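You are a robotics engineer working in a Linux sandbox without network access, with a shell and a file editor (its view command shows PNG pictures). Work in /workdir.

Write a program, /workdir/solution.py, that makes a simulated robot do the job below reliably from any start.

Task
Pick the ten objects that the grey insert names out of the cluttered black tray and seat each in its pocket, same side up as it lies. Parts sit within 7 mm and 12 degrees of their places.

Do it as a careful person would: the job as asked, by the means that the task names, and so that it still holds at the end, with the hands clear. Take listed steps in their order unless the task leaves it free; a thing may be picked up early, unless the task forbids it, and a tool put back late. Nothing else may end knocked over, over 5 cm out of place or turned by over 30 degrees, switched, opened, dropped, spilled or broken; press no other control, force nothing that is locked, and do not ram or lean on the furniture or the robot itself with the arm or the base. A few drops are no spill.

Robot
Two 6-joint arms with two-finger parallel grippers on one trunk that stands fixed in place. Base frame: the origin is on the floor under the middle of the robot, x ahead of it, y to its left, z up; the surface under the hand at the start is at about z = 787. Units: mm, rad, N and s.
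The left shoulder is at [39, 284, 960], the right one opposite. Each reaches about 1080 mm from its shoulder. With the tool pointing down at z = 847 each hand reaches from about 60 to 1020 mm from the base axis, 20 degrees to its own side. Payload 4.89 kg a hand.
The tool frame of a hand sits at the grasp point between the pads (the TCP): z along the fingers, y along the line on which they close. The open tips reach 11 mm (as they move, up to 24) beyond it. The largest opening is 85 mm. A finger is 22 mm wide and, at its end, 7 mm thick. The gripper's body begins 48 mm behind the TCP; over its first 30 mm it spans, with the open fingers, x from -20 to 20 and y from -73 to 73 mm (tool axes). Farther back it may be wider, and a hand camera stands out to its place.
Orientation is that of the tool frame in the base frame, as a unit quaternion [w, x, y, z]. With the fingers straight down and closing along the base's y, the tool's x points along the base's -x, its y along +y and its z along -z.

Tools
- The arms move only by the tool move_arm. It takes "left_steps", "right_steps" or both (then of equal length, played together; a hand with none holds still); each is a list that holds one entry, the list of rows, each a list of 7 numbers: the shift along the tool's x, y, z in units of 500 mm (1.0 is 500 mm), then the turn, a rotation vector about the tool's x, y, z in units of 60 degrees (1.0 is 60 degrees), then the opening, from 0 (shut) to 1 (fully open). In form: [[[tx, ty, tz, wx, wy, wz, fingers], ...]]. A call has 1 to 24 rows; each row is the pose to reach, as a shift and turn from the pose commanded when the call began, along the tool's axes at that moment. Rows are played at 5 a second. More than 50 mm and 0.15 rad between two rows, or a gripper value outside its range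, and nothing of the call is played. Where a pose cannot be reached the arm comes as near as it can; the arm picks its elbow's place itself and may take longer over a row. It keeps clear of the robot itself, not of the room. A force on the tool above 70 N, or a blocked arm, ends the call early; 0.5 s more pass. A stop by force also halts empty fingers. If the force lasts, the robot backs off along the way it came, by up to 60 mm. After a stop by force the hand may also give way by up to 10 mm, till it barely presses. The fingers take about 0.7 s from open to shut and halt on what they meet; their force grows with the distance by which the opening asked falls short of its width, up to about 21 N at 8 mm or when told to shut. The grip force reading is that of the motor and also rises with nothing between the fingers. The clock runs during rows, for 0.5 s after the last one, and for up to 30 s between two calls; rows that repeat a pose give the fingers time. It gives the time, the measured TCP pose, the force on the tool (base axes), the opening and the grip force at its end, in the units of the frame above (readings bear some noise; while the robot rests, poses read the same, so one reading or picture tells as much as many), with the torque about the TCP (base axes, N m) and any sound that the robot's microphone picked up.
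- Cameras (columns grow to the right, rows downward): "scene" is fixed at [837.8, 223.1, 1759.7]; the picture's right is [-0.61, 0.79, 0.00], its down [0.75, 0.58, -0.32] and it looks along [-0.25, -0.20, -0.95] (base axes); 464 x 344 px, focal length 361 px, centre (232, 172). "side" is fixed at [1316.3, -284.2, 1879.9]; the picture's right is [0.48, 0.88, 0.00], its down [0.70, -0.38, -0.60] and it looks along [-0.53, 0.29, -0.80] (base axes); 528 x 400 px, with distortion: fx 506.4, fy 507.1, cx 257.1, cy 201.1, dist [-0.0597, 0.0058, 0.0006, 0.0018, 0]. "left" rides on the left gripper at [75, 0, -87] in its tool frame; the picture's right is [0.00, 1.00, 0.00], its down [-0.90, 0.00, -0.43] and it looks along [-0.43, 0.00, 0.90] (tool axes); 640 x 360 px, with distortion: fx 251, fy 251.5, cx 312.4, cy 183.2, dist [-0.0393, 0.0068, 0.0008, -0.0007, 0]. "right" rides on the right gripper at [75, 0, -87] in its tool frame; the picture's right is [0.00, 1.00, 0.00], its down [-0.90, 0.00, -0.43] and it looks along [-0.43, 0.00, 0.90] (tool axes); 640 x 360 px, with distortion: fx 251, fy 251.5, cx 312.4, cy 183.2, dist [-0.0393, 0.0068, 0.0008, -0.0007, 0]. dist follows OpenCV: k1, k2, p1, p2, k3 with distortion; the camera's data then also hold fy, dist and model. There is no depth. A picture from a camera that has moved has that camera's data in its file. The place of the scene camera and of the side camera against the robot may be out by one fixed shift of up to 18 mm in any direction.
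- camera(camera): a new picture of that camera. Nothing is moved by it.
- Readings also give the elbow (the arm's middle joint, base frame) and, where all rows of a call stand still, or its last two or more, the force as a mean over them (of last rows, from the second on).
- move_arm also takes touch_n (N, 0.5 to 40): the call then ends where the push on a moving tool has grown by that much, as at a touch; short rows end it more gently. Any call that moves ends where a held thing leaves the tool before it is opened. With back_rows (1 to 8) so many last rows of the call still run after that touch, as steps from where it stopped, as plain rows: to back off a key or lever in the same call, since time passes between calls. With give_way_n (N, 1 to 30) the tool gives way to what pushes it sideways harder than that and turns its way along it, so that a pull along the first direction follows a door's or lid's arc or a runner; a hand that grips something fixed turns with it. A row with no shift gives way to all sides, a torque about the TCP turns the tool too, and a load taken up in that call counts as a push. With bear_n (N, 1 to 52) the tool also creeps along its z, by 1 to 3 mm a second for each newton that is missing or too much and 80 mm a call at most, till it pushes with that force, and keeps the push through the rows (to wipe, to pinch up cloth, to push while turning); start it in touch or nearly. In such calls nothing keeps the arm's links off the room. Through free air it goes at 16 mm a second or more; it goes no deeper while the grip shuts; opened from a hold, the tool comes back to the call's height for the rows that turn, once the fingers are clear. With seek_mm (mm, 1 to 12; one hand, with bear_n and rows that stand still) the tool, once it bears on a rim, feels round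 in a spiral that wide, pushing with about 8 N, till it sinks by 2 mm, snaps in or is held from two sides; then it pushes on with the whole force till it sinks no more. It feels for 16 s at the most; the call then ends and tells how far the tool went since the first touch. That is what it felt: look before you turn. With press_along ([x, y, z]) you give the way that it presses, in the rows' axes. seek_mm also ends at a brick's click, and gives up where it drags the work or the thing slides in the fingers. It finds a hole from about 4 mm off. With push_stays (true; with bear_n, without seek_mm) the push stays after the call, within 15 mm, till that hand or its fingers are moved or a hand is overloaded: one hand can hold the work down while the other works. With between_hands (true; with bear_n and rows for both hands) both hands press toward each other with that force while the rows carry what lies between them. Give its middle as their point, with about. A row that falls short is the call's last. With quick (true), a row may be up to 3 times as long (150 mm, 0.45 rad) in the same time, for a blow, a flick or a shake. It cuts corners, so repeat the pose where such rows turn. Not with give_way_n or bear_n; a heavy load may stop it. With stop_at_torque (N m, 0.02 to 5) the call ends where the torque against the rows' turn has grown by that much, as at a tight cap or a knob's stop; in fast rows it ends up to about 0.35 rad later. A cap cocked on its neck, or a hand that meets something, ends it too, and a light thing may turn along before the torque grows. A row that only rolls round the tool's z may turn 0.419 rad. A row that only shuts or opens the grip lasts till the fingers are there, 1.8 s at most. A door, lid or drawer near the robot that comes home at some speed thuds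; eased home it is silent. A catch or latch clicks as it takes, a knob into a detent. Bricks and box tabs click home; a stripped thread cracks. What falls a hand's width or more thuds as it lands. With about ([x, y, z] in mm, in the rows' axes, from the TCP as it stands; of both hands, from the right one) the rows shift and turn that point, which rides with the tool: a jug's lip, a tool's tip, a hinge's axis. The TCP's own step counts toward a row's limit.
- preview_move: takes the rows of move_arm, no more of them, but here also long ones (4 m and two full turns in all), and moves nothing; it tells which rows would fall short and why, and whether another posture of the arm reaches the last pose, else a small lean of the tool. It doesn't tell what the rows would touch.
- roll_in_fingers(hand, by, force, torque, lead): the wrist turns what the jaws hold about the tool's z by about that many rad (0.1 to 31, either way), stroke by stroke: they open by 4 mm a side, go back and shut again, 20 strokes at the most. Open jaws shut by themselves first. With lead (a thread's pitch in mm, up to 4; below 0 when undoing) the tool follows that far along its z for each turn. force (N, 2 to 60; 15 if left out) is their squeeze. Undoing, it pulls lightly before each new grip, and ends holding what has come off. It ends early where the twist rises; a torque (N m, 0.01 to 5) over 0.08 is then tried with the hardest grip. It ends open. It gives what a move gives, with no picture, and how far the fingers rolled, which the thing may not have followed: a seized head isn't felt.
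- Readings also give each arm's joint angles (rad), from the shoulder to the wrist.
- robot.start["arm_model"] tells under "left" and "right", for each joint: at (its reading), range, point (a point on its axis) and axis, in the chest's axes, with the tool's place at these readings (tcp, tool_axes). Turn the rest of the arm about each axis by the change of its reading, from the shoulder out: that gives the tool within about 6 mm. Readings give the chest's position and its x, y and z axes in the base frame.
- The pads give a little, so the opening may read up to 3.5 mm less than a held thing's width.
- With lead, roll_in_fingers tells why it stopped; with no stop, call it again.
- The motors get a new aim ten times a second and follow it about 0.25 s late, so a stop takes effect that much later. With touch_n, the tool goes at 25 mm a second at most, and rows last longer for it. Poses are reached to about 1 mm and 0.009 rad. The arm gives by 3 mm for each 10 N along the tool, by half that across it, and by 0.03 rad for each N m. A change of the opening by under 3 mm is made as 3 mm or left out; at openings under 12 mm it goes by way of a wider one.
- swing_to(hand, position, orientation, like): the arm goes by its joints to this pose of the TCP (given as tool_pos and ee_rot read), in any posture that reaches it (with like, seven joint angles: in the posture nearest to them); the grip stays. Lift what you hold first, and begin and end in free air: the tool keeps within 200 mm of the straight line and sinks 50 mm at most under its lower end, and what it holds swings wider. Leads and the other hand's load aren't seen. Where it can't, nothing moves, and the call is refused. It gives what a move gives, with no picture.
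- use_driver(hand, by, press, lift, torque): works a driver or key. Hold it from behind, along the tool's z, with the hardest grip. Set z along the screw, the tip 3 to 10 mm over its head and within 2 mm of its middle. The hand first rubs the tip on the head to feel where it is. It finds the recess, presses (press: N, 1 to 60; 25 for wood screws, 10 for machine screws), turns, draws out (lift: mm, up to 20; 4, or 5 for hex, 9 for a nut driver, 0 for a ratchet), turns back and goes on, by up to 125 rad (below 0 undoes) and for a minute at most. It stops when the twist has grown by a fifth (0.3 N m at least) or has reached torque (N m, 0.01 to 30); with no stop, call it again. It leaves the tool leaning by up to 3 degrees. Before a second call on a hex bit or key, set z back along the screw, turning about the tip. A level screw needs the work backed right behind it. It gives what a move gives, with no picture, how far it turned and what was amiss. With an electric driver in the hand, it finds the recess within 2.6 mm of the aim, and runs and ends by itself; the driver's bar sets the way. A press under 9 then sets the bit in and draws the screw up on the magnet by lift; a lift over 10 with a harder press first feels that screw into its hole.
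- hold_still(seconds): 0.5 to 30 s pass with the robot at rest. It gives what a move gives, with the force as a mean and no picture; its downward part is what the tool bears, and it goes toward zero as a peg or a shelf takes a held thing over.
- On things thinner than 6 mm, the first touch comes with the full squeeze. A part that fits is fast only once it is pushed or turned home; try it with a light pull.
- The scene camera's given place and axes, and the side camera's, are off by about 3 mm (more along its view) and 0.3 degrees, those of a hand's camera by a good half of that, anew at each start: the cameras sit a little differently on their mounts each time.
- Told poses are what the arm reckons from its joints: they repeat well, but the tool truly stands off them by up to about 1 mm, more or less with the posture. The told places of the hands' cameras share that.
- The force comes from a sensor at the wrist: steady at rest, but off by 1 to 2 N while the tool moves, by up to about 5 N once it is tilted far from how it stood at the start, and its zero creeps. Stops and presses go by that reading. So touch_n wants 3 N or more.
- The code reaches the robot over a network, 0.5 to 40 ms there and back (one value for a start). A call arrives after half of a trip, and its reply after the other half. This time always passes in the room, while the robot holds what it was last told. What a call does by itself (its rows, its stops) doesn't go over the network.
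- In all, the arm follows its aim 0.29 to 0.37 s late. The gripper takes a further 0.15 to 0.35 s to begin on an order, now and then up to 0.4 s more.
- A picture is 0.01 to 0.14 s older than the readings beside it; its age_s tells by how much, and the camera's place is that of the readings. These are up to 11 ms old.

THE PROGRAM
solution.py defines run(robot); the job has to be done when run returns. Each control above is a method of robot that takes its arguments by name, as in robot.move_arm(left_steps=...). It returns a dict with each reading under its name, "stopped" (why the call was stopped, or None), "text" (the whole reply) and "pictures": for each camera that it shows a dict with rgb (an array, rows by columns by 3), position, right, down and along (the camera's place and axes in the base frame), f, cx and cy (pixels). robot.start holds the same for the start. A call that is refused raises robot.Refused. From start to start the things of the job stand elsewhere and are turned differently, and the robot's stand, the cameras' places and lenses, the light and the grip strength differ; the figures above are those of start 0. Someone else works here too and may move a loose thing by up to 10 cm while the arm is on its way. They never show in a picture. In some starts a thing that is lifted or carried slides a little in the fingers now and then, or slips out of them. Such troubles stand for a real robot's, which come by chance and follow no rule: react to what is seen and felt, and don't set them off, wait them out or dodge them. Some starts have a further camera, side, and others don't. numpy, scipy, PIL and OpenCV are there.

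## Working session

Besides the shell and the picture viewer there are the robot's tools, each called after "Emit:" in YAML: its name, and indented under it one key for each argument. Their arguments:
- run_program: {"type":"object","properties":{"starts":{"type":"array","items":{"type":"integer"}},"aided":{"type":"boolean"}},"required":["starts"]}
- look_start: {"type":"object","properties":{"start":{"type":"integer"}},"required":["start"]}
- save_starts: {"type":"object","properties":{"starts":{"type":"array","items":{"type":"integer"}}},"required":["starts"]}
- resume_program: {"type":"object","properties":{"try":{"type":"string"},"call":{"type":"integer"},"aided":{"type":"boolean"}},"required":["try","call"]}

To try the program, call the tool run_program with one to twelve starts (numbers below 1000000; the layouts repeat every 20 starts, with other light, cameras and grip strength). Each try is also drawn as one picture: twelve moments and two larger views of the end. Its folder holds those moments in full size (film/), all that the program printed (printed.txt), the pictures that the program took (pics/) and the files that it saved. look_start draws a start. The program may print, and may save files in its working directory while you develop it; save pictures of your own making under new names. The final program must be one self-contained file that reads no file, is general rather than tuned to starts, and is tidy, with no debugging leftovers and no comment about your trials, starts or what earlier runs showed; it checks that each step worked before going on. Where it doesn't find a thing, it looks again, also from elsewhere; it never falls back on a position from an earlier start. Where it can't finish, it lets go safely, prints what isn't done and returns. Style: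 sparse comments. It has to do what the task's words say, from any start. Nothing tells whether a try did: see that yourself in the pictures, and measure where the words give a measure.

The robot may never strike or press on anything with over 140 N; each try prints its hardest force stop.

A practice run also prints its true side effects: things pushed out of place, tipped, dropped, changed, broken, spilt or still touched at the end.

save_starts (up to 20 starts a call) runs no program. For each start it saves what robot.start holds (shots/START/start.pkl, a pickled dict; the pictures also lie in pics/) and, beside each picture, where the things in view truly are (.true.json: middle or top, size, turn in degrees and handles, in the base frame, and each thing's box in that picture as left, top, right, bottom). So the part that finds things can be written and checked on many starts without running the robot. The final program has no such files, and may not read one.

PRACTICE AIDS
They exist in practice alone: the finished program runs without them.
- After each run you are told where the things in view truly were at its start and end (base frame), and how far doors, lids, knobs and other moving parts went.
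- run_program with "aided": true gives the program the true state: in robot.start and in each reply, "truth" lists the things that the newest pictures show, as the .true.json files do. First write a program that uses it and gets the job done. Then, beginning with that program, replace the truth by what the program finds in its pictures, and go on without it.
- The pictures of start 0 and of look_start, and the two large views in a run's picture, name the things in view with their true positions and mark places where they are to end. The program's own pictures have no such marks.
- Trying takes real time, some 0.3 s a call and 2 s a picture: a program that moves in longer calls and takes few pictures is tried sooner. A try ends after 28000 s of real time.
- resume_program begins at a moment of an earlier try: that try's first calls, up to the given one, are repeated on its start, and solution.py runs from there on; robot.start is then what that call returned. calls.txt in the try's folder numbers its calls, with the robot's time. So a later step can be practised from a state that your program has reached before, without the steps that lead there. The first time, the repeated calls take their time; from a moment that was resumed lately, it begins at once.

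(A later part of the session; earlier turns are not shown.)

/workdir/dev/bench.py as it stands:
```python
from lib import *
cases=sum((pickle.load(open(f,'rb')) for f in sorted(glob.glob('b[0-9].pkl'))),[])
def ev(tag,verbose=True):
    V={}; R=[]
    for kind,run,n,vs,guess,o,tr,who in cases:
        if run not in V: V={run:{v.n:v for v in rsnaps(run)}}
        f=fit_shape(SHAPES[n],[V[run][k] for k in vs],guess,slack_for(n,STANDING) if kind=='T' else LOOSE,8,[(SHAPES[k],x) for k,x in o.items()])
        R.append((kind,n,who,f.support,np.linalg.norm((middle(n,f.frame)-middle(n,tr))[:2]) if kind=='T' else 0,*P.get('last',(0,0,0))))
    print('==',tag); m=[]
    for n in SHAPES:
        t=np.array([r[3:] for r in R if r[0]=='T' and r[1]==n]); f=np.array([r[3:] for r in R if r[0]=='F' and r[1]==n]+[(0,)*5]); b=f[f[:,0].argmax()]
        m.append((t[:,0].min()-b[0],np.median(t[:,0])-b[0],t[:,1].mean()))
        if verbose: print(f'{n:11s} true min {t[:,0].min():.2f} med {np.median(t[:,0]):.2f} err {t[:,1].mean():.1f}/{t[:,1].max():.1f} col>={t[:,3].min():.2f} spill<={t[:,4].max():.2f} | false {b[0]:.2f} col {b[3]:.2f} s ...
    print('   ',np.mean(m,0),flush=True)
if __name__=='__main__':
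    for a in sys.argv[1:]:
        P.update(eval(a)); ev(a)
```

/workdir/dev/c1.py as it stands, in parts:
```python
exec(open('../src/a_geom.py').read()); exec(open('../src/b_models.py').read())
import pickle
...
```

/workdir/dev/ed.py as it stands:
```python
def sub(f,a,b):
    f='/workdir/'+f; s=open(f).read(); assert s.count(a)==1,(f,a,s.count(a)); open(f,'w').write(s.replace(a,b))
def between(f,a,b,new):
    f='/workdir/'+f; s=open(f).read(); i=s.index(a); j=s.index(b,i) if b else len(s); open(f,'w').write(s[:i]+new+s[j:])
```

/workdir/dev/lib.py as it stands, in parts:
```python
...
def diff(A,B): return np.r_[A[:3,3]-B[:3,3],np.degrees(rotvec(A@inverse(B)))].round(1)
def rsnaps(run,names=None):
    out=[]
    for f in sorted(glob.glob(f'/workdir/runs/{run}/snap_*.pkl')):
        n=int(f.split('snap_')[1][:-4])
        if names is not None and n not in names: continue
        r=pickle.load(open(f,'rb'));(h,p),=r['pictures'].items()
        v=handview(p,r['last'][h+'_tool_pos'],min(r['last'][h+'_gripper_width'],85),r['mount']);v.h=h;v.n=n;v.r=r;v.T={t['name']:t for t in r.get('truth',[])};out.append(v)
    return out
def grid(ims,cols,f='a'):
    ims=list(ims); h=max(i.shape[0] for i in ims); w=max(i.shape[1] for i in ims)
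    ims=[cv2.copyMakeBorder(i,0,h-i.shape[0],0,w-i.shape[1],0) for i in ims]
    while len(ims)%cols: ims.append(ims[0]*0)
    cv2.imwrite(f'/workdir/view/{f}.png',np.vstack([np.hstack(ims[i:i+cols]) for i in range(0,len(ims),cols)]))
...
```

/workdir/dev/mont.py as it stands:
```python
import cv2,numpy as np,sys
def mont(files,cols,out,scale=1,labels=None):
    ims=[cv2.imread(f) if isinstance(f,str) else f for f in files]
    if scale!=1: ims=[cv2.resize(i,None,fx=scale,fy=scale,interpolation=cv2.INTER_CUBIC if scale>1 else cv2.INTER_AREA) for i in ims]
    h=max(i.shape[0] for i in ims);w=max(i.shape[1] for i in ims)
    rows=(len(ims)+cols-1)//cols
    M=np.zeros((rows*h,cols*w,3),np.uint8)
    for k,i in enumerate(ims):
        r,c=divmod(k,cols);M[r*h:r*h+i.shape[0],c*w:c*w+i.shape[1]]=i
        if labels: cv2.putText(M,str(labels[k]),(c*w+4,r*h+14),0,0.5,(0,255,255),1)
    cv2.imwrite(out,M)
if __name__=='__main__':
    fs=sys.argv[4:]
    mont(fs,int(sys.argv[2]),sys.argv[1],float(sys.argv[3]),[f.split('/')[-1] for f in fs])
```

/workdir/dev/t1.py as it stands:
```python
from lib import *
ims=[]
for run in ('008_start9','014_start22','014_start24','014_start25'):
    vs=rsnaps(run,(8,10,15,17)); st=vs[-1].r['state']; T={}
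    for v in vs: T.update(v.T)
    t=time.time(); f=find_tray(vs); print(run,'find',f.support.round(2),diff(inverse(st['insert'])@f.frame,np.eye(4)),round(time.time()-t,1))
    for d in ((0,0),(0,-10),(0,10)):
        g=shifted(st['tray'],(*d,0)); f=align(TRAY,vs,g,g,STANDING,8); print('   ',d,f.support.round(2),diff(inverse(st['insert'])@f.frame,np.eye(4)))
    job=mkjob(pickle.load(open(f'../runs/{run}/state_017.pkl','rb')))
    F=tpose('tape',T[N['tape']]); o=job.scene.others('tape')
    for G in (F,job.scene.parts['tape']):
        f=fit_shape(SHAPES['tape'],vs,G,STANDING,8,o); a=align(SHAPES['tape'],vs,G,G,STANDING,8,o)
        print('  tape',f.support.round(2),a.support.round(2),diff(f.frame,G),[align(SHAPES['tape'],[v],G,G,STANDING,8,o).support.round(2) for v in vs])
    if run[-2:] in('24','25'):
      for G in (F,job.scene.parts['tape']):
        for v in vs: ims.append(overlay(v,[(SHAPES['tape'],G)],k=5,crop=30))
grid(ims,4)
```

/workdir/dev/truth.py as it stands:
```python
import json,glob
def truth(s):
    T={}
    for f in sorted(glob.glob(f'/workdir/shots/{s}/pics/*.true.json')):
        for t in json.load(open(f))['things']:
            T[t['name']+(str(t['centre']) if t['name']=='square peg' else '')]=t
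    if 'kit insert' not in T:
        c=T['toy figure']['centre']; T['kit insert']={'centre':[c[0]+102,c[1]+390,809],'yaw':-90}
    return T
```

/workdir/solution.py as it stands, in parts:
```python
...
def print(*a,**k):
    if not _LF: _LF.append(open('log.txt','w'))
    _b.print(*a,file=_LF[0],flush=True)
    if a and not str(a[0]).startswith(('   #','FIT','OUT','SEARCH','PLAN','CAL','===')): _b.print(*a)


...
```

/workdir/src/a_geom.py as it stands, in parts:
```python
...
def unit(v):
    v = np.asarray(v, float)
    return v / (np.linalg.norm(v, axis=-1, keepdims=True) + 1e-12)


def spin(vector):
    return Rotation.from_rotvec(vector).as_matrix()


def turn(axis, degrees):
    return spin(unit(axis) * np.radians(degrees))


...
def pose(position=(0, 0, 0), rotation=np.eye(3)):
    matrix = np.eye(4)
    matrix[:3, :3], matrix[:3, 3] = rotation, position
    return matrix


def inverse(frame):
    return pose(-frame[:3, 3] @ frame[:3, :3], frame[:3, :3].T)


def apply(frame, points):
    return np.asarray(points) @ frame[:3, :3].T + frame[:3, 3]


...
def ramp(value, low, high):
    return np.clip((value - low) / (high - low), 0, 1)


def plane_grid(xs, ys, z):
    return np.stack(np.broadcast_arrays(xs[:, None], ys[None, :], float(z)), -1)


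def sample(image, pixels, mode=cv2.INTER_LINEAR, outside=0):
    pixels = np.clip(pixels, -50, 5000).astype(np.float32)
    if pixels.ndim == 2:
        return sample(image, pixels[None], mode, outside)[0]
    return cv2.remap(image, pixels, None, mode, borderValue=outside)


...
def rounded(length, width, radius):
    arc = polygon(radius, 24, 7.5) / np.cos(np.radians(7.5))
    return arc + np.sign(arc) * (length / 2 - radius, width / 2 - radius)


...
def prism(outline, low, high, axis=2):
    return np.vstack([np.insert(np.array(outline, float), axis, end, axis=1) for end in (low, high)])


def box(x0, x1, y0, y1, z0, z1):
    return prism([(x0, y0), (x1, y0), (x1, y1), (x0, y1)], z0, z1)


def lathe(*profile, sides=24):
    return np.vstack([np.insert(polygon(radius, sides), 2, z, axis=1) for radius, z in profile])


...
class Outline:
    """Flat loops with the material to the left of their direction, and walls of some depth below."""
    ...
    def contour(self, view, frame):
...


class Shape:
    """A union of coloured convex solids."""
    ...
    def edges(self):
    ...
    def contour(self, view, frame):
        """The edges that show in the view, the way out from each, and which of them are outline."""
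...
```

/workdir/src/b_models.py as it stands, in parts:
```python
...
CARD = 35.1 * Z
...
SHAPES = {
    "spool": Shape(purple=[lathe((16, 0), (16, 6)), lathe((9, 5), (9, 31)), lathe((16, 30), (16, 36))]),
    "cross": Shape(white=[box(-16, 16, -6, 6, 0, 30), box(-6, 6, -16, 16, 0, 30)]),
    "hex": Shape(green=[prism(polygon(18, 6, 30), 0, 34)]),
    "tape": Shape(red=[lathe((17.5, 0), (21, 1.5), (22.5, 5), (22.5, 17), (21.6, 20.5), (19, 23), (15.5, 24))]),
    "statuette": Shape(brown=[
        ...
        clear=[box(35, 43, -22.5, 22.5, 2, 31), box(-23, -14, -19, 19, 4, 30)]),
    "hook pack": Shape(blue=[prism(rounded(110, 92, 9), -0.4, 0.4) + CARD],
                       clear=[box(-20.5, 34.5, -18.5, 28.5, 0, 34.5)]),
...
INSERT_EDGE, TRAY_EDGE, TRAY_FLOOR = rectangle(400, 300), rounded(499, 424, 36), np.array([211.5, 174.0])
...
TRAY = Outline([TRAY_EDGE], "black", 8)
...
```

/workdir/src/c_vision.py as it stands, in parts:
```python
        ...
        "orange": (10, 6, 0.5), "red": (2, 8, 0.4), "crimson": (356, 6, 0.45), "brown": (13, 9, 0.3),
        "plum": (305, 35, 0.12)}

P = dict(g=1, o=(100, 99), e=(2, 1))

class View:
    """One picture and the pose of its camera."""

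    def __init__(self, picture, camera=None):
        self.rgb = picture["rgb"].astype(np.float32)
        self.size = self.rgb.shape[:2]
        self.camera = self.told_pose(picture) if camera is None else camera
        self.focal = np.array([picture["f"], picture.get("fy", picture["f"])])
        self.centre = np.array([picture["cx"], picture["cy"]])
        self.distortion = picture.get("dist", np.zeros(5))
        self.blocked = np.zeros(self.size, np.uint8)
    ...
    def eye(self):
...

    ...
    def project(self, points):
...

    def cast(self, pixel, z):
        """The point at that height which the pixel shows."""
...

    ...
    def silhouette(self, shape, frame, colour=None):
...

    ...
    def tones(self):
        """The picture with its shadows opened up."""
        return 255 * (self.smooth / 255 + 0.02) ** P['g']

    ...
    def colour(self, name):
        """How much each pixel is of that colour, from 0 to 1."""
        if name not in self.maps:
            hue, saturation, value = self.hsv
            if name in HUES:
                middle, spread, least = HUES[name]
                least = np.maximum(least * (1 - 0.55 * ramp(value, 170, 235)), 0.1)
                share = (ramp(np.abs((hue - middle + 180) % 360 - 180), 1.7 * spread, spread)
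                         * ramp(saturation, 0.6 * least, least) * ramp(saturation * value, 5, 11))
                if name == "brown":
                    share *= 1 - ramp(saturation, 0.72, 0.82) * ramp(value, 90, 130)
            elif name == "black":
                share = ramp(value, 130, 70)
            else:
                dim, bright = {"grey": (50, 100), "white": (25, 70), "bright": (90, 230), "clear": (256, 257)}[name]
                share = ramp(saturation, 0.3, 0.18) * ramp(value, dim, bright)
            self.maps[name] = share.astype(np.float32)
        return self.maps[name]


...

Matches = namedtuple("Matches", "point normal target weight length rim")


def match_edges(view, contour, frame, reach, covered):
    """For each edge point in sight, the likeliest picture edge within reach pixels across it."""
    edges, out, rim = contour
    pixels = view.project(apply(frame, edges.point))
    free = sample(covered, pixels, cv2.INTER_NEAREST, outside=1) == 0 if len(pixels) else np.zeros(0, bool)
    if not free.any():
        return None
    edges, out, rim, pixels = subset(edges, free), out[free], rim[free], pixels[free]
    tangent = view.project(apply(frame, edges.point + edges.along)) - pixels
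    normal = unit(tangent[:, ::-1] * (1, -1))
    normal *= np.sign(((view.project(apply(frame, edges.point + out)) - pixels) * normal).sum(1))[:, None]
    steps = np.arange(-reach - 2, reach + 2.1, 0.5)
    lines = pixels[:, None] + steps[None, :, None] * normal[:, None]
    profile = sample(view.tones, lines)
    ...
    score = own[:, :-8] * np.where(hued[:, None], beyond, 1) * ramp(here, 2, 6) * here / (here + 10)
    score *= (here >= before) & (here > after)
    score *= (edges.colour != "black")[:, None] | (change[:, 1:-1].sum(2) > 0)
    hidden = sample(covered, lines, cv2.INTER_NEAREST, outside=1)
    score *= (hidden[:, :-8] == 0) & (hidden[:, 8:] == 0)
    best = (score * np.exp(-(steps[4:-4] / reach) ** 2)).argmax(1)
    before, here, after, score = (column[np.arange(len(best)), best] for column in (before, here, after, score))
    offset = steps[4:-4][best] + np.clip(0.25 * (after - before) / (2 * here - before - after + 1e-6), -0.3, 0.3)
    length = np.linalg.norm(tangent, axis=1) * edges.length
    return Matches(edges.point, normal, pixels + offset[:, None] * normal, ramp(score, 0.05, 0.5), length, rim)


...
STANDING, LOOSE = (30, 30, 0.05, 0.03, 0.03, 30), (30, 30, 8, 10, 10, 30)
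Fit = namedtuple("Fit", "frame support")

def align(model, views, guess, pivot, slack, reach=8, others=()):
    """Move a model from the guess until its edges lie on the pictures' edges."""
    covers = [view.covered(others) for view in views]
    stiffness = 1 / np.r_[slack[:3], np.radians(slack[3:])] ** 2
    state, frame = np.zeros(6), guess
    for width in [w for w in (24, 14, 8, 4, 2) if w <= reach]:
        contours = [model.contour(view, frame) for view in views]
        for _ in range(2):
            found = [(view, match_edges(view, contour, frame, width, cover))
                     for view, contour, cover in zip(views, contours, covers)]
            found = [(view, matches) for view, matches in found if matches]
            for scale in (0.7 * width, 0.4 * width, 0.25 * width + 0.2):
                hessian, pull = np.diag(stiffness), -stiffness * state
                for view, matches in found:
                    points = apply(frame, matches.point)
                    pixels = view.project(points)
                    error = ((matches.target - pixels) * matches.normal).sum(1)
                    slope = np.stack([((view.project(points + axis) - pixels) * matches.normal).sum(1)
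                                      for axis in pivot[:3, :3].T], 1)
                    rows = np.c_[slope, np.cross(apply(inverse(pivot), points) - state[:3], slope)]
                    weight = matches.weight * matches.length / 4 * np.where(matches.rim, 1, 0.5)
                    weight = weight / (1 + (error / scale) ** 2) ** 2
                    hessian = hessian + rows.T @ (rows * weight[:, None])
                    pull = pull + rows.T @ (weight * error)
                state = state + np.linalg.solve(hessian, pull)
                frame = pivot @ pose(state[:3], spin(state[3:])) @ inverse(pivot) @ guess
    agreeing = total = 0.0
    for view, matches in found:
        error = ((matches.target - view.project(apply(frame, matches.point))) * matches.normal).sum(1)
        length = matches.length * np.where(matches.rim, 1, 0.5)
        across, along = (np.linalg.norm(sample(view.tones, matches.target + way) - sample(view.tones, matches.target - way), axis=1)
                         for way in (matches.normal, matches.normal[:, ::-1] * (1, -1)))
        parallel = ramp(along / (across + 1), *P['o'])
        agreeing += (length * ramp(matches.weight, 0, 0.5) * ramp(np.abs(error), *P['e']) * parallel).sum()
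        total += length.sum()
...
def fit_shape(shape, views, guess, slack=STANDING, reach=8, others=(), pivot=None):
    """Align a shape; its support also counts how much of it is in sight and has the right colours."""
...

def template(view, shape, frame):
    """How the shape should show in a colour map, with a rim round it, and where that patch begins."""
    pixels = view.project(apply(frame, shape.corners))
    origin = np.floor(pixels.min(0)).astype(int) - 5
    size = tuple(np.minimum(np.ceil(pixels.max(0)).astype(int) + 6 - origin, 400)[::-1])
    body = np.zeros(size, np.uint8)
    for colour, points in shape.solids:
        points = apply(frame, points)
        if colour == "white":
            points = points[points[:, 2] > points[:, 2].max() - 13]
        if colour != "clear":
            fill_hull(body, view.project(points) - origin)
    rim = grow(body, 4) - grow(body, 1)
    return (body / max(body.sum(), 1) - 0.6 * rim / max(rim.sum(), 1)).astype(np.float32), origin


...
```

View /workdir/view/a.png

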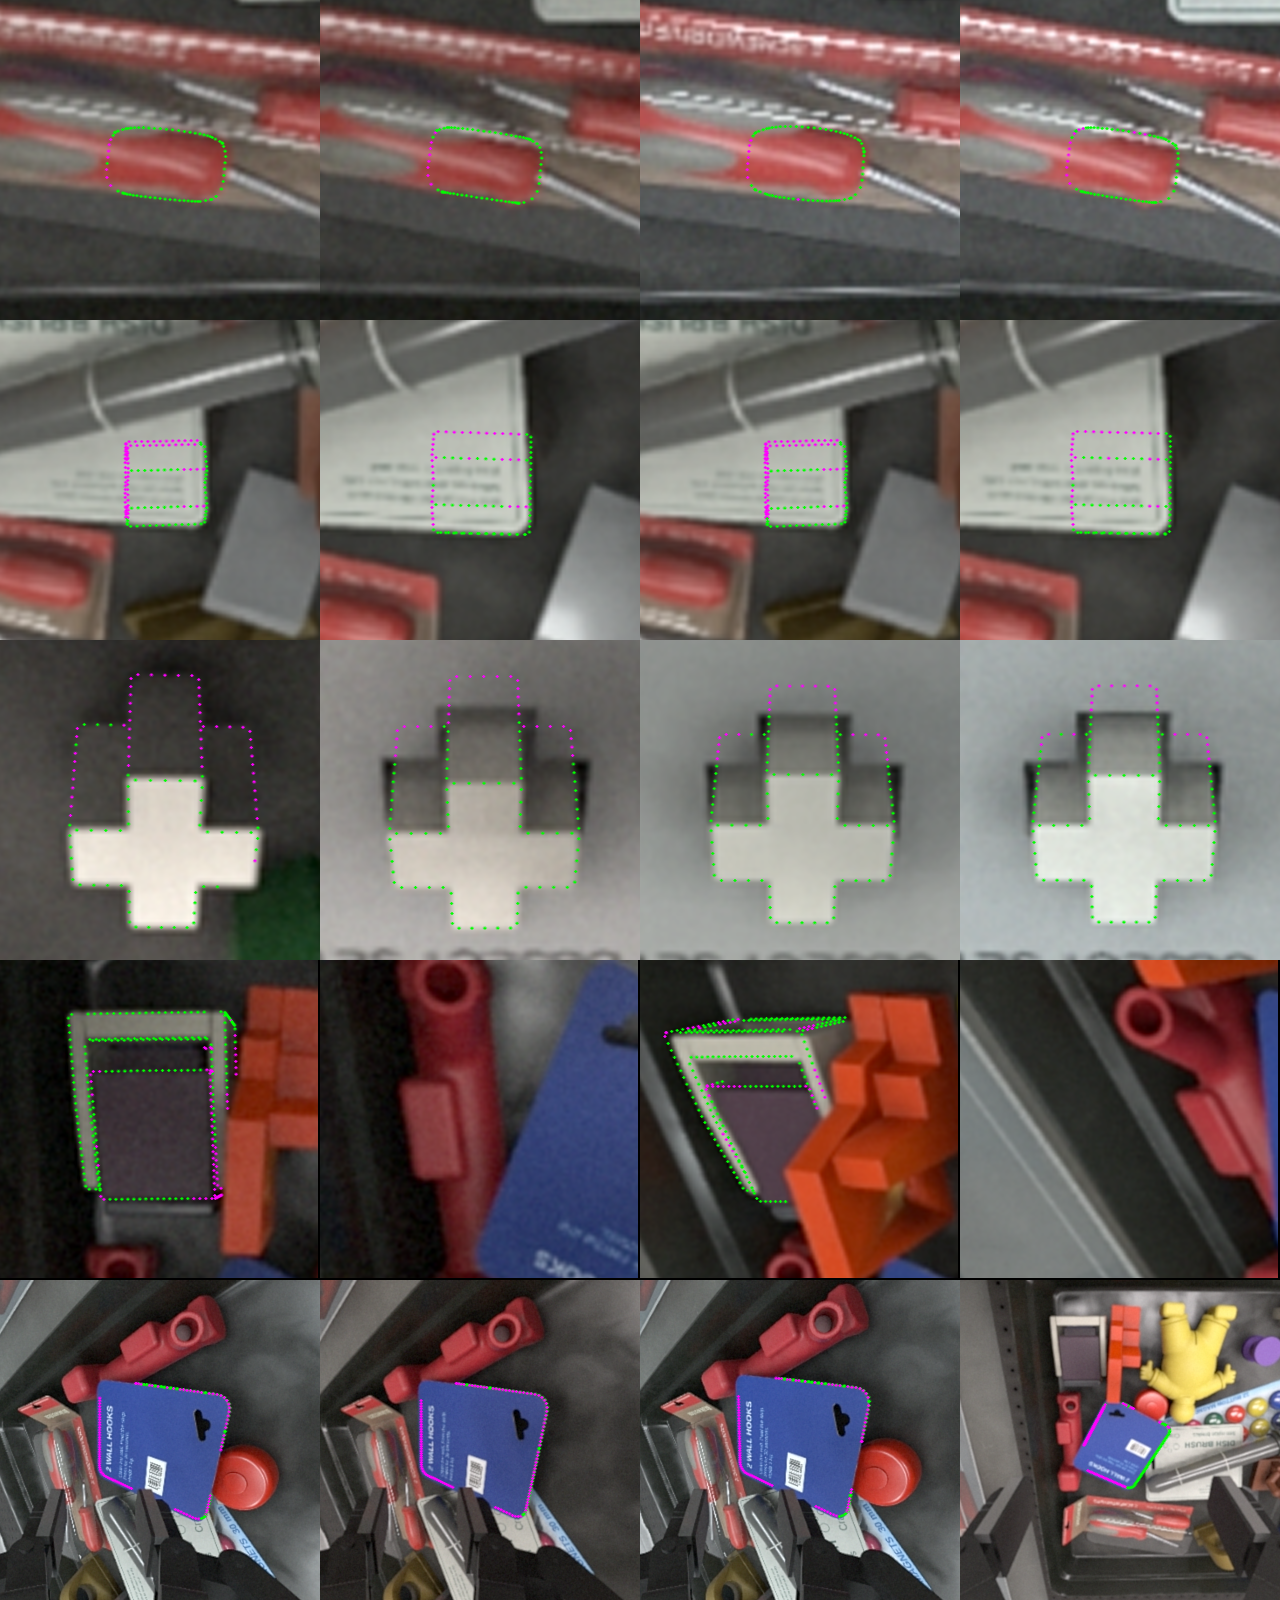

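```bash
cd /workdir/dev; cat > t4.py <<'E'
from bench import *
P.update(dict(g=.55,o=(.6,.3),e=(1.5,.5)))
V={}
for L,W,h in ((110,92,35.1),(110,92,36.5),(110,92,38),(110,92,39),(111,93,36.5),(112,94,35.1),(112,94,36),(113,95,35.1),(112,93,36),(111,94,36)):
    S=Shape(blue=[prism(rounded(L,W,9),h-.4,h+.4)]); R=[]
    for kind,run,n,vs,guess,o,tr,who in cases:
        if kind!='T' or n!='hook pack': continue
        if run not in V: V[run]={v.n:v for v in rsnaps(run)}
        f=fit_shape(S,[V[run][k] for k in vs],guess,STANDING,8,[(SHAPES[k],x) for k,x in o.items()]); R.append((f.support,np.linalg.norm(diff(f.frame,tr)[:2])))
    R=np.array(R); print(L,W,h,R.mean(0),R[:,0])
E
timeout 300 python t4.py
```

```text
110 92 35.1 [0.43 1.34] [0.4  0.37 0.46 0.46 0.47 0.46 0.35 0.5  0.49 0.34 0.45 0.44]
110 92 36.5 [0.5  1.38] [0.43 0.33 0.46 0.67 0.61 0.68 0.37 0.58 0.57 0.38 0.45 0.47]
110 92 38 [0.6  1.85] [0.46 0.43 0.54 0.88 0.73 0.89 0.4  0.69 0.65 0.39 0.59 0.62]
110 92 39 [0.64 2.16] [0.48 0.45 0.63 0.88 0.72 0.88 0.43 0.69 0.66 0.43 0.71 0.73]
111 93 36.5 [0.64 1.18] [0.63 0.52 0.54 0.88 0.73 0.88 0.52 0.68 0.65 0.49 0.57 0.62]
112 94 35.1 [0.67 1.01] [0.66 0.65 0.52 0.88 0.73 0.88 0.6  0.68 0.66 0.59 0.6  0.64]
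112 94 36 [0.7  0.97] [0.69 0.62 0.64 0.85 0.72 0.87 0.59 0.68 0.67 0.58 0.73 0.75]
113 95 35.1 [0.68 1.21] [0.64 0.65 0.7  0.68 0.67 0.7  0.62 0.68 0.66 0.62 0.75 0.74]
112 93 36 [0.67 1.  ] [0.67 0.57 0.61 0.88 0.72 0.88 0.55 0.67 0.67 0.54 0.67 0.68]
111 94 36 [0.65 1.06] [0.64 0.59 0.54 0.87 0.73 0.88 0.56 0.67 0.65 0.55 0.56 0.63]
```

```bash
cd /workdir/dev; python - <<'E'
from ed import *
sub('src/b_models.py','prism(rounded(110, 92, 9), -0.4, 0.4) + CARD','prism(rounded(112, 94, 9), 0.4, 0.9) + CARD')
sub('src/c_vision.py',"\nP = dict(g=1, o=(100, 99), e=(2, 1))\n\nclass View:",'\n\nclass View:')
sub('src/c_vision.py',"** P['g']","** 0.55")
sub('src/c_vision.py','"plum": (305, 35, 0.12)','"plum": (305, 42, 0.1)')
sub('src/c_vision.py','* ramp(saturation, 0.6 * least, least) * ramp(saturation * value, 5, 11))','* ramp(saturation, 0.6 * least, least)\n                         * ramp(saturation * value * (1.6 if name == "plum" else 1), 5, 11))')
sub('src/c_vision.py','''    length = np.linalg.norm(tangent, axis=1) * edges.length
    return Matches(edges.point, normal, pixels + offset[:, None] * normal, ramp(score, 0.05, 0.5), length, rim)''','''    unlit = np.maximum(edges.face_a @ frame[2, :3], edges.face_b @ frame[2, :3]) < 0.4
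    length = np.linalg.norm(tangent, axis=1) * edges.length * np.select([~hued & unlit, hued & ~rim], [0.3, 0.5], 1)
    return Matches(edges.point, normal, pixels + offset[:, None] * normal, ramp(score, 0.05, 0.5), length)


def agreement(view, matches, frame):
    """How well each model edge is borne out by a picture edge that runs along it."""
    error = ((matches.target - view.project(apply(frame, matches.point))) * matches.normal).sum(1)
    across, along = (
        np.linalg.norm(sample(view.tones, matches.target + way) - sample(view.tones, matches.target - way), axis=1)
        for way in (matches.normal, matches.normal[:, ::-1] * (1, -1)))
    return ramp(matches.weight, 0, 0.5) * ramp(np.abs(error), 2.5, 1.5) * ramp(along / (across + 1), 0.6, 0.3)''')
sub('src/c_vision.py','"point normal target weight length rim"','"point normal target weight length"')
sub('src/c_vision.py','''                    weight = matches.weight * matches.length / 4 * np.where(matches.rim, 1, 0.5)
                    weight = weight / (1 + (error / scale) ** 2) ** 2''','''                    weight = matches.weight * matches.length / 4 / (1 + (error / scale) ** 2) ** 2''')
between('src/c_vision.py',"    agreeing = total = 0.0","def template",'''    agreeing = sum(agreement(view, matches, frame) @ matches.length for view, matches in found)
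    return Fit(frame, agreeing / max(sum(matches.length.sum() for _, matches in found), 1))


def fit_shape(shape, views, guess, slack=STANDING, reach=8, others=(), pivot=None, ground=0.0):
    """Align a shape; its support also counts how much of it is in sight and has the right colours."""
    pivot = pose(apply(guess, shape.middle)) if pivot is None else pivot
    fit = align(shape, views, guess, pivot, slack, reach, others, ground)
    colours = [colour for colour in shape.colours if colour != "clear"]
    coloured, area, in_sight = np.zeros(len(colours)), np.ones(len(colours)), 0.0
    for view in views:
        covered = view.covered(others)
        masks = [view.silhouette(shape, fit.frame, colour) for colour in colours]
        for index, colour in enumerate(colours):
            inside = (masks[index] > 0) & (sum(masks) == 1) & (covered == 0)
            coloured[index] += view.colour(colour)[inside].sum()
            area[index] += inside.sum()
        hidden = sample(covered, view.project(apply(fit.frame, shape.skin)), cv2.INTER_NEAREST, outside=1)
        in_sight = max(in_sight, 1 - hidden.mean())
    return fit._replace(support=fit.support * ramp((coloured / area).min(), 0.3, 0.75) * ramp(in_sight, 0.15, 0.35))


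''')
sub('src/c_vision.py',"def align(model, views, guess, pivot, slack, reach=8, others=()):\n    \"\"\"Move a model from the guess until its edges lie on the pictures' edges.\"\"\"","def align(model, views, guess, pivot, slack, reach=8, others=(), ground=0.0):\n    \"\"\"Move a model from the guess until its edges above the ground lie on the pictures' edges.\"\"\"")
sub('src/c_vision.py',"match_edges(view, contour, frame, width, cover))","match_edges(view, contour, frame, width, cover, ground))")
sub('src/c_vision.py',"def match_edges(view, contour, frame, reach, covered):","def match_edges(view, contour, frame, reach, covered, ground):")
sub('src/c_vision.py',"    if not free.any():","    free &= apply(frame, edges.point)[:, 2] > ground\n    if not free.any():")
E
sed -i 's/^from lib import \*/from lib import *\nP={}/; s/for k,x in o.items()\])$/for k,x in o.items()],ground=818*(who=="check" and guess[2,3]>800))/; s/| false {b\[0\]:.2f} col {b\[3\]:.2f} spill {b\[4\]:.2f}/| false {b[0]:.2f} upright {(f[:,0]*(f[:,2]<12)).max():.2f}/; s/\*P.get(.last.,(0,0,0))/angle(f.frame[:3,2],Z),0,0/; s/ col>={t\[:,3\].min():.2f} spill<={t\[:,4\].max():.2f}//' bench.py; timeout 300 python bench.py "{}"; timeout 200 python t1.py | cut -c1-90
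```

```text
== {}
spool       true min 0.80 med 0.84 err 1.1/1.8 | false 0.00 upright 0.00
cross       true min 0.63 med 0.89 err 0.9/1.6 | false 0.61 upright 0.40
hex         true min 0.79 med 0.88 err 1.0/1.6 | false 0.00 upright 0.00
tape        true min 0.59 med 0.88 err 1.5/2.4 | false 0.65 upright 0.52
statuette   true min 0.69 med 0.80 err 1.1/1.6 | false 0.22 upright 0.00
step block  true min 0.70 med 0.84 err 0.8/1.5 | false 0.00 upright 0.00
figure      true min 0.65 med 0.74 err 1.0/1.7 | false 0.23 upright 0.23
connector   true min 0.80 med 0.84 err 0.7/1.7 | false 0.35 upright 0.00
stamp       true min 0.81 med 0.89 err 1.5/2.4 | false 0.00 upright 0.00
hook pack   true min 0.68 med 0.73 err 1.0/1.8 | false 0.15 upright 0.00
    [0.49 0.61 1.05]
008_start9 find 0.62 [  33.  -381.    43.     0.     0.    -0.4] 0.2
    (0, 0) 0.61 [  32.  -378.6   43.    -0.     0.    -1.4]
    (0, -10) 0.61 [  33.  -381.    43.     0.     0.    -0.4]
    (0, 10) 0.21 [  33.1 -362.3   43.     0.     0.    -0.1]
  tape 0.48 0.48 [ 0.2 -0.4  0.   0.  -0.   0.2] [np.float64(0.44), np.float64(0.5), np.fl
  tape 0.48 0.49 [-0.3  0.3  0.   0.  -0.  16. ] [np.float64(0.39), np.float64(0.49), np.f
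014_start22 find 0.59 [  31.  -381.    43.     0.     0.     1.4] 0.2
    (0, 0) 0.49 [  28.  -390.2   43.     0.    -0.    -1. ]
    (0, -10) 0.51 [  28.8 -394.8   43.     0.    -0.    -0.1]
    (0, 10) 0.69 [  28.1 -378.3   43.     0.    -0.    -1. ]
  tape 0.71 0.71 [ 1.2 -0.9  0.   0.   0.   6.4] [np.float64(0.68), np.float64(0.77), np.f
  tape 0.7 0.7 [ 0.1 -0.1  0.   0.   0.  -6.4] [np.float64(0.7), np.float64(0.75), np.floa
014_start24 find 0.66 [  27.  -383.8   43.     0.    -0.     0.9] 0.2
    (0, 0) 0.59 [  31.5 -380.    43.     0.    -0.    -2. ]
    (0, -10) 0.67 [  27.1 -383.9   43.     0.    -0.     0.7]
    (0, 10) 0.27 [  27.1 -369.5   43.     0.    -0.     0.9]
  tape 0.61 0.61 [ 1.   0.3 -0.  -0.   0.   2.1] [np.float64(0.62), np.float64(0.59), np.f
  tape 0.33 0.33 [ 0.4  0.1 -0.  -0.   0.   3.8] [np.float64(0.27), np.float64(0.24), np.f
014_start25 find 0.71 [  36.3 -382.2   43.    -0.    -0.    -1.1] 0.2
    (0, 0) 0.59 [  37.1 -387.8   43.     0.    -0.     1.8]
    (0, -10) 0.5 [  36.7 -398.4   42.9    0.    -0.    -0.3]
    (0, 10) 0.71 [  36.3 -382.2   42.9   -0.    -0.    -1.2]
  tape 0.62 0.61 [-0.5 -0.7 -0.   0.  -0.   6. ] [np.float64(0.47), np.float64(0.59), np.f
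  tape 0.39 0.39 [-0.5  1.1  0.   0.   0.   1.7] [np.float64(0.3), np.float64(0.33), np.fl
```

```bash
cd /workdir/dev; cat > t5.py <<'E'
from bench import *
V={}
for prof in ([(17.5, 0), (21, 1.5), (22.5, 5), (22.5, 17), (21.6, 20.5), (19, 23), (15.5, 24)],):
  for dr,dz,z0 in ((0,0,0),(-.6,0,0),(-1.2,0,0),(-.6,-1,0),(-.6,0,3),(-1.2,0,3),(-1.2,1,3)):
    S=Shape(red=[lathe(*[(r+dr,z+dz*(z>10)+z0*(z<10)) for r,z in prof])]); R=[]
    for kind,run,n,vs,guess,o,tr,who in cases:
        if kind!='T' or n!='tape': continue
        if run not in V: V[run]={v.n:v for v in rsnaps(run)}
        f=fit_shape(S,[V[run][k] for k in vs],guess,STANDING,8,[(SHAPES[k],x) for k,x in o.items()],ground=818*(who=="check" and guess[2,3]>800)); R.append((f.support,*diff(f.frame,tr)[:2]))
    R=np.array(R); print(dr,dz,z0,R.mean(0),R[:,1:].std(0),R[:,0])
band=Shape(grey=[box(-200,200,-151.5,-148.5,-1,0)])
for L,W,r in ((499,424,36),(499,420,36),(499,428,36),(504,424,36),(495,424,36),(508,424,36)):
    O=Outline([rounded(L,W,r)],'black',8); print(L,W,r)
    for run in V:
        vs=[V[run][k] for k in (8,10,15,17)]; I=vs[0].r['state']['insert']; g=I@pose((29,-384,43))
        f=align(O,vs,g,g,STANDING,8,[(band,I)]); print('   ',f.support.round(2),diff(inverse(I)@f.frame,np.eye(4))[[0,1,5]],end='')
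    print()
E
timeout 300 python t5.py
```

```text
0 0 0 [ 0.81  0.99 -0.62] [0.71 0.63] [0.64 0.94 0.91 0.69 0.9  0.97 0.97 0.89 0.64 0.6 ]
-0.6 0 0 [ 0.8   0.89 -0.67] [1.07 0.6 ] [0.6  0.9  0.93 0.69 0.93 0.96 0.96 0.82 0.69 0.57]
-1.2 0 0 [ 0.75  1.21 -1.05] [1.32 0.81] [0.66 0.74 0.87 0.65 0.76 0.92 0.95 0.79 0.65 0.52]
-0.6 -1 0 [ 0.78  1.24 -0.93] [1.14 0.85] [0.51 0.86 0.91 0.63 0.89 0.96 0.97 0.82 0.7  0.51]
-0.6 0 3 [ 0.79  0.98 -0.86] [1.23 0.85] [0.63 0.81 0.92 0.65 0.86 0.97 0.96 0.81 0.65 0.62]
-1.2 0 3 [ 0.74  1.2  -1.1 ] [1.54 1.06] [0.62 0.7  0.87 0.64 0.73 0.82 0.95 0.85 0.65 0.53]
-1.2 1 3 [ 0.76  0.77 -0.78] [1.44 0.88] [0.63 0.71 0.85 0.66 0.76 0.89 0.96 0.82 0.69 0.59]
499 424 36
    0.57 [  33.4 -382.5    0.1]    0.59 [  28.8 -382.1    0.4]    0.66 [  27.1 -383.9    0.9]    0.71 [  36.1 -382.1   -1.2]
499 420 36
    0.57 [  33.1 -380.5    0.1]    0.68 [  27.3 -379.    -0.7]    0.63 [  27.3 -381.7    1.1]    0.68 [  35.6 -384.2   -1.1]
499 428 36
    0.62 [  33.7 -384.2    0.5]    0.57 [  29.2 -383.6    0.6]    0.65 [  27.3 -385.7    1.2]    0.61 [  36.2 -380.4   -1.4]
504 424 36
    0.58 [  30.8 -382.5    0.1]    0.65 [  29.2 -382.    -0.3]    0.65 [  25.7 -383.7    1.1]    0.71 [  33.2 -382.    -1.2]
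495 424 36
    0.57 [  35.2 -382.5    0. ]    0.51 [  26.9 -382.1    0.5]    0.6 [  29.7 -383.8    0.9]    0.61 [  40.4 -382.2   -1.3]
508 424 36
    0.57 [  28.8 -382.5    0.1]    0.62 [  31.1 -382.7   -0.3]    0.64 [  23.2 -383.8    1.1]    0.71 [  31.2 -381.9   -1.3]
```

```bash
cd /workdir/dev; cat > t6.py <<'E'
from lib import *
ims=[]
for run,c in (('014_start22',(890,270)),('008_start9',(790,270))):
    for v in rsnaps(run,(8,10,15,17)):
        g=plane_grid(np.arange(-280,280,1.2)+c[0]+29,np.arange(-240,240,1.2)+c[1]-384,862)
        im=sample((255*(v.rgb[:,:,::-1]/255)**.55).astype(np.uint8),v.project(g))
        p=((TRAY_EDGE+(280,240))/1.2)[:,::-1]
        e=(TRAY.edges.point[:,:2]+(280,240))/1.2
        for u in e: cv2.circle(im,(int(round(u[1])),int(round(u[0]))),1,(255,255,0),-1)
        ims.append(im)
grid(ims,4)
E
timeout 300 python t6.py
```

```text
(no output)
```

View /workdir/view/a.png

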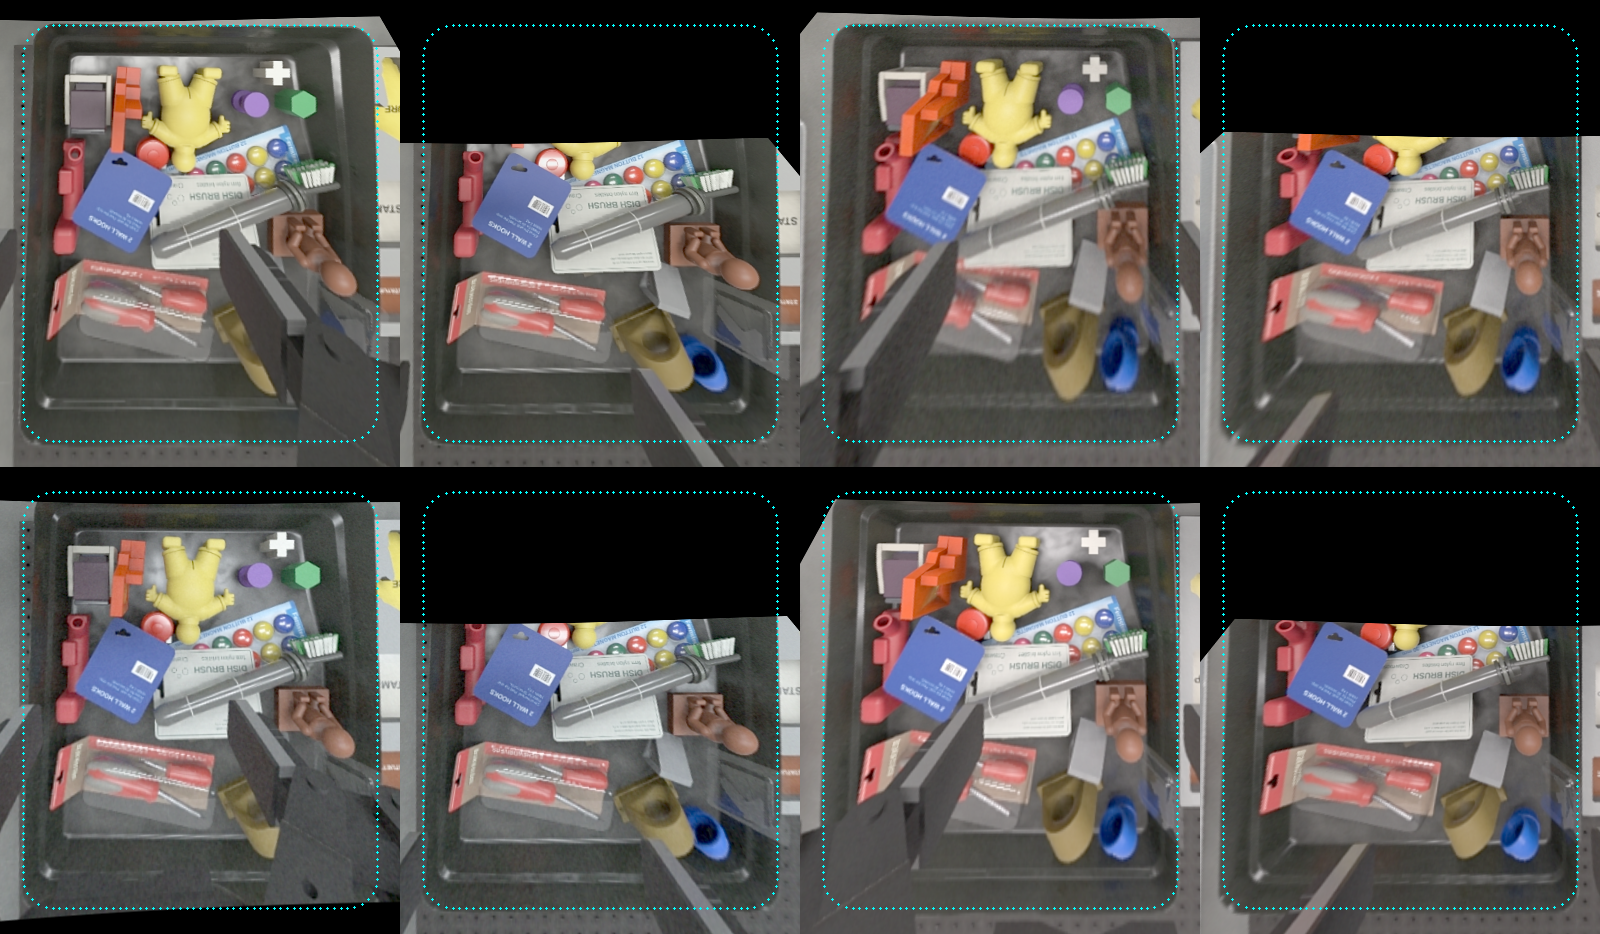

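```bash
cd /workdir/dev; cat > t7.py <<'E'
from lib import *
from scipy.optimize import least_squares
band=Shape(grey=[box(-200,200,-151.5,-148.5,-1,0)])
data=[]
for run,c in (('014_start22',(890,270)),('008_start9',(790,270)),('014_start24',(840,170))):
    for v in rsnaps(run,range(0,130)):
        if v.n not in(6,13) and v.r['last'][v.h+'_grip_force']<3: data.append((v,pose((*c,819))))
def shape(p):
    L,W,k,r=p[:4]; q=rounded(L,W,r); q[:,1]*=1+k*q[:,0]/1e4; return q
def frame(p): return pose(p[4:7],spin(np.radians(p[7:10])))
p=np.array([503,421,1.5,36,31,-384,43,0,0,0.])
def sd(q,P):
    a=q; b=np.roll(q,-1,0); n=unit((b-a)[:,::-1]*(1,-1)); return ((P[:,None]-a)*n).sum(2).max(1)
for it in range(4):
    O=Outline([shape(p)],'black',8); rays=[]
    for v,I in data:
        F=I@frame(p); m=match_edges(v,O.contour(v,F),F,(6,4,3,3)[it],v.covered([(band,I)]),0)
        if m:
            for t,w in zip(m.target,m.weight):
                if w>.5: rays.append((apply(inverse(I),v.eye),apply(inverse(I),v.cast(t,862))))
    E,Q=map(np.array,zip(*rays))
    def res(p):
        e,q=apply(inverse(frame(p)),E),apply(inverse(frame(p)),Q); d=q-e; P=e-d*(e[:,2]/d[:,2])[:,None]
        return sd(shape(p),P[:,:2])*abs(d[:,2])/np.linalg.norm(d,axis=1)**2*250
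    r=least_squares(res,p,loss='cauchy',f_scale=.7); p=r.x; print(len(E),p,np.median(abs(r.fun)))
E
timeout 500 python t7.py
```

```text
4775 [ 499.44  418.58    1.31   33.31   28.9  -381.09   44.17   -0.07    0.16   -0.46] 0.5562251921080156
4848 [ 500.32  418.34    1.3    32.49   29.01 -380.85   44.13   -0.09    0.22   -0.49] 0.4742756230966805
4695 [ 501.14  418.54    1.34   32.66   29.34 -380.76   44.02   -0.11    0.29   -0.49] 0.4529924056030081
4686 [ 501.48  418.69    1.37   32.68   29.48 -380.72   43.95   -0.11    0.32   -0.48] 0.4545337649768991
```

```bash
cd /workdir/dev; cat > t6.py <<'E'
from lib import *
ims=[]
def shape(L,W,r,k=1.37):
    q=rounded(L,W,r); q[:,1]+=np.sign(q[:,1])*209*k*q[:,0]/1e4; return q
for run,c,n in (('014_start22',(890,270),8),('014_start24',(840,170),8),('014_start24',(840,170),15)):
    v,=rsnaps(run,(n,))
    F=pose((c[0]+29.5,c[1]-380.7,0),turn(Z,-.5))
    for z,sh in ((803,[shape(423,348,8)]),(862,[shape(501,418.7,33),shape(455,380,10)])):
        g=apply(F,plane_grid(np.arange(-270,270,.8),np.arange(-230,230,.8),z))
        im=sample((255*(v.rgb[:,:,::-1]/255)**.55).astype(np.uint8),v.project(g))
        for s in sh:
          for u in (Outline([s],'black',12).edges.point[:,:2]+(270,230))/.8: cv2.circle(im,(int(round(u[1])),int(round(u[0]))),1,(255,255,0),-1)
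        ims.append(im)
grid(ims[::2]+ims[1::2],3)
E
timeout 300 python t6.py
```

```text
(no output)
```

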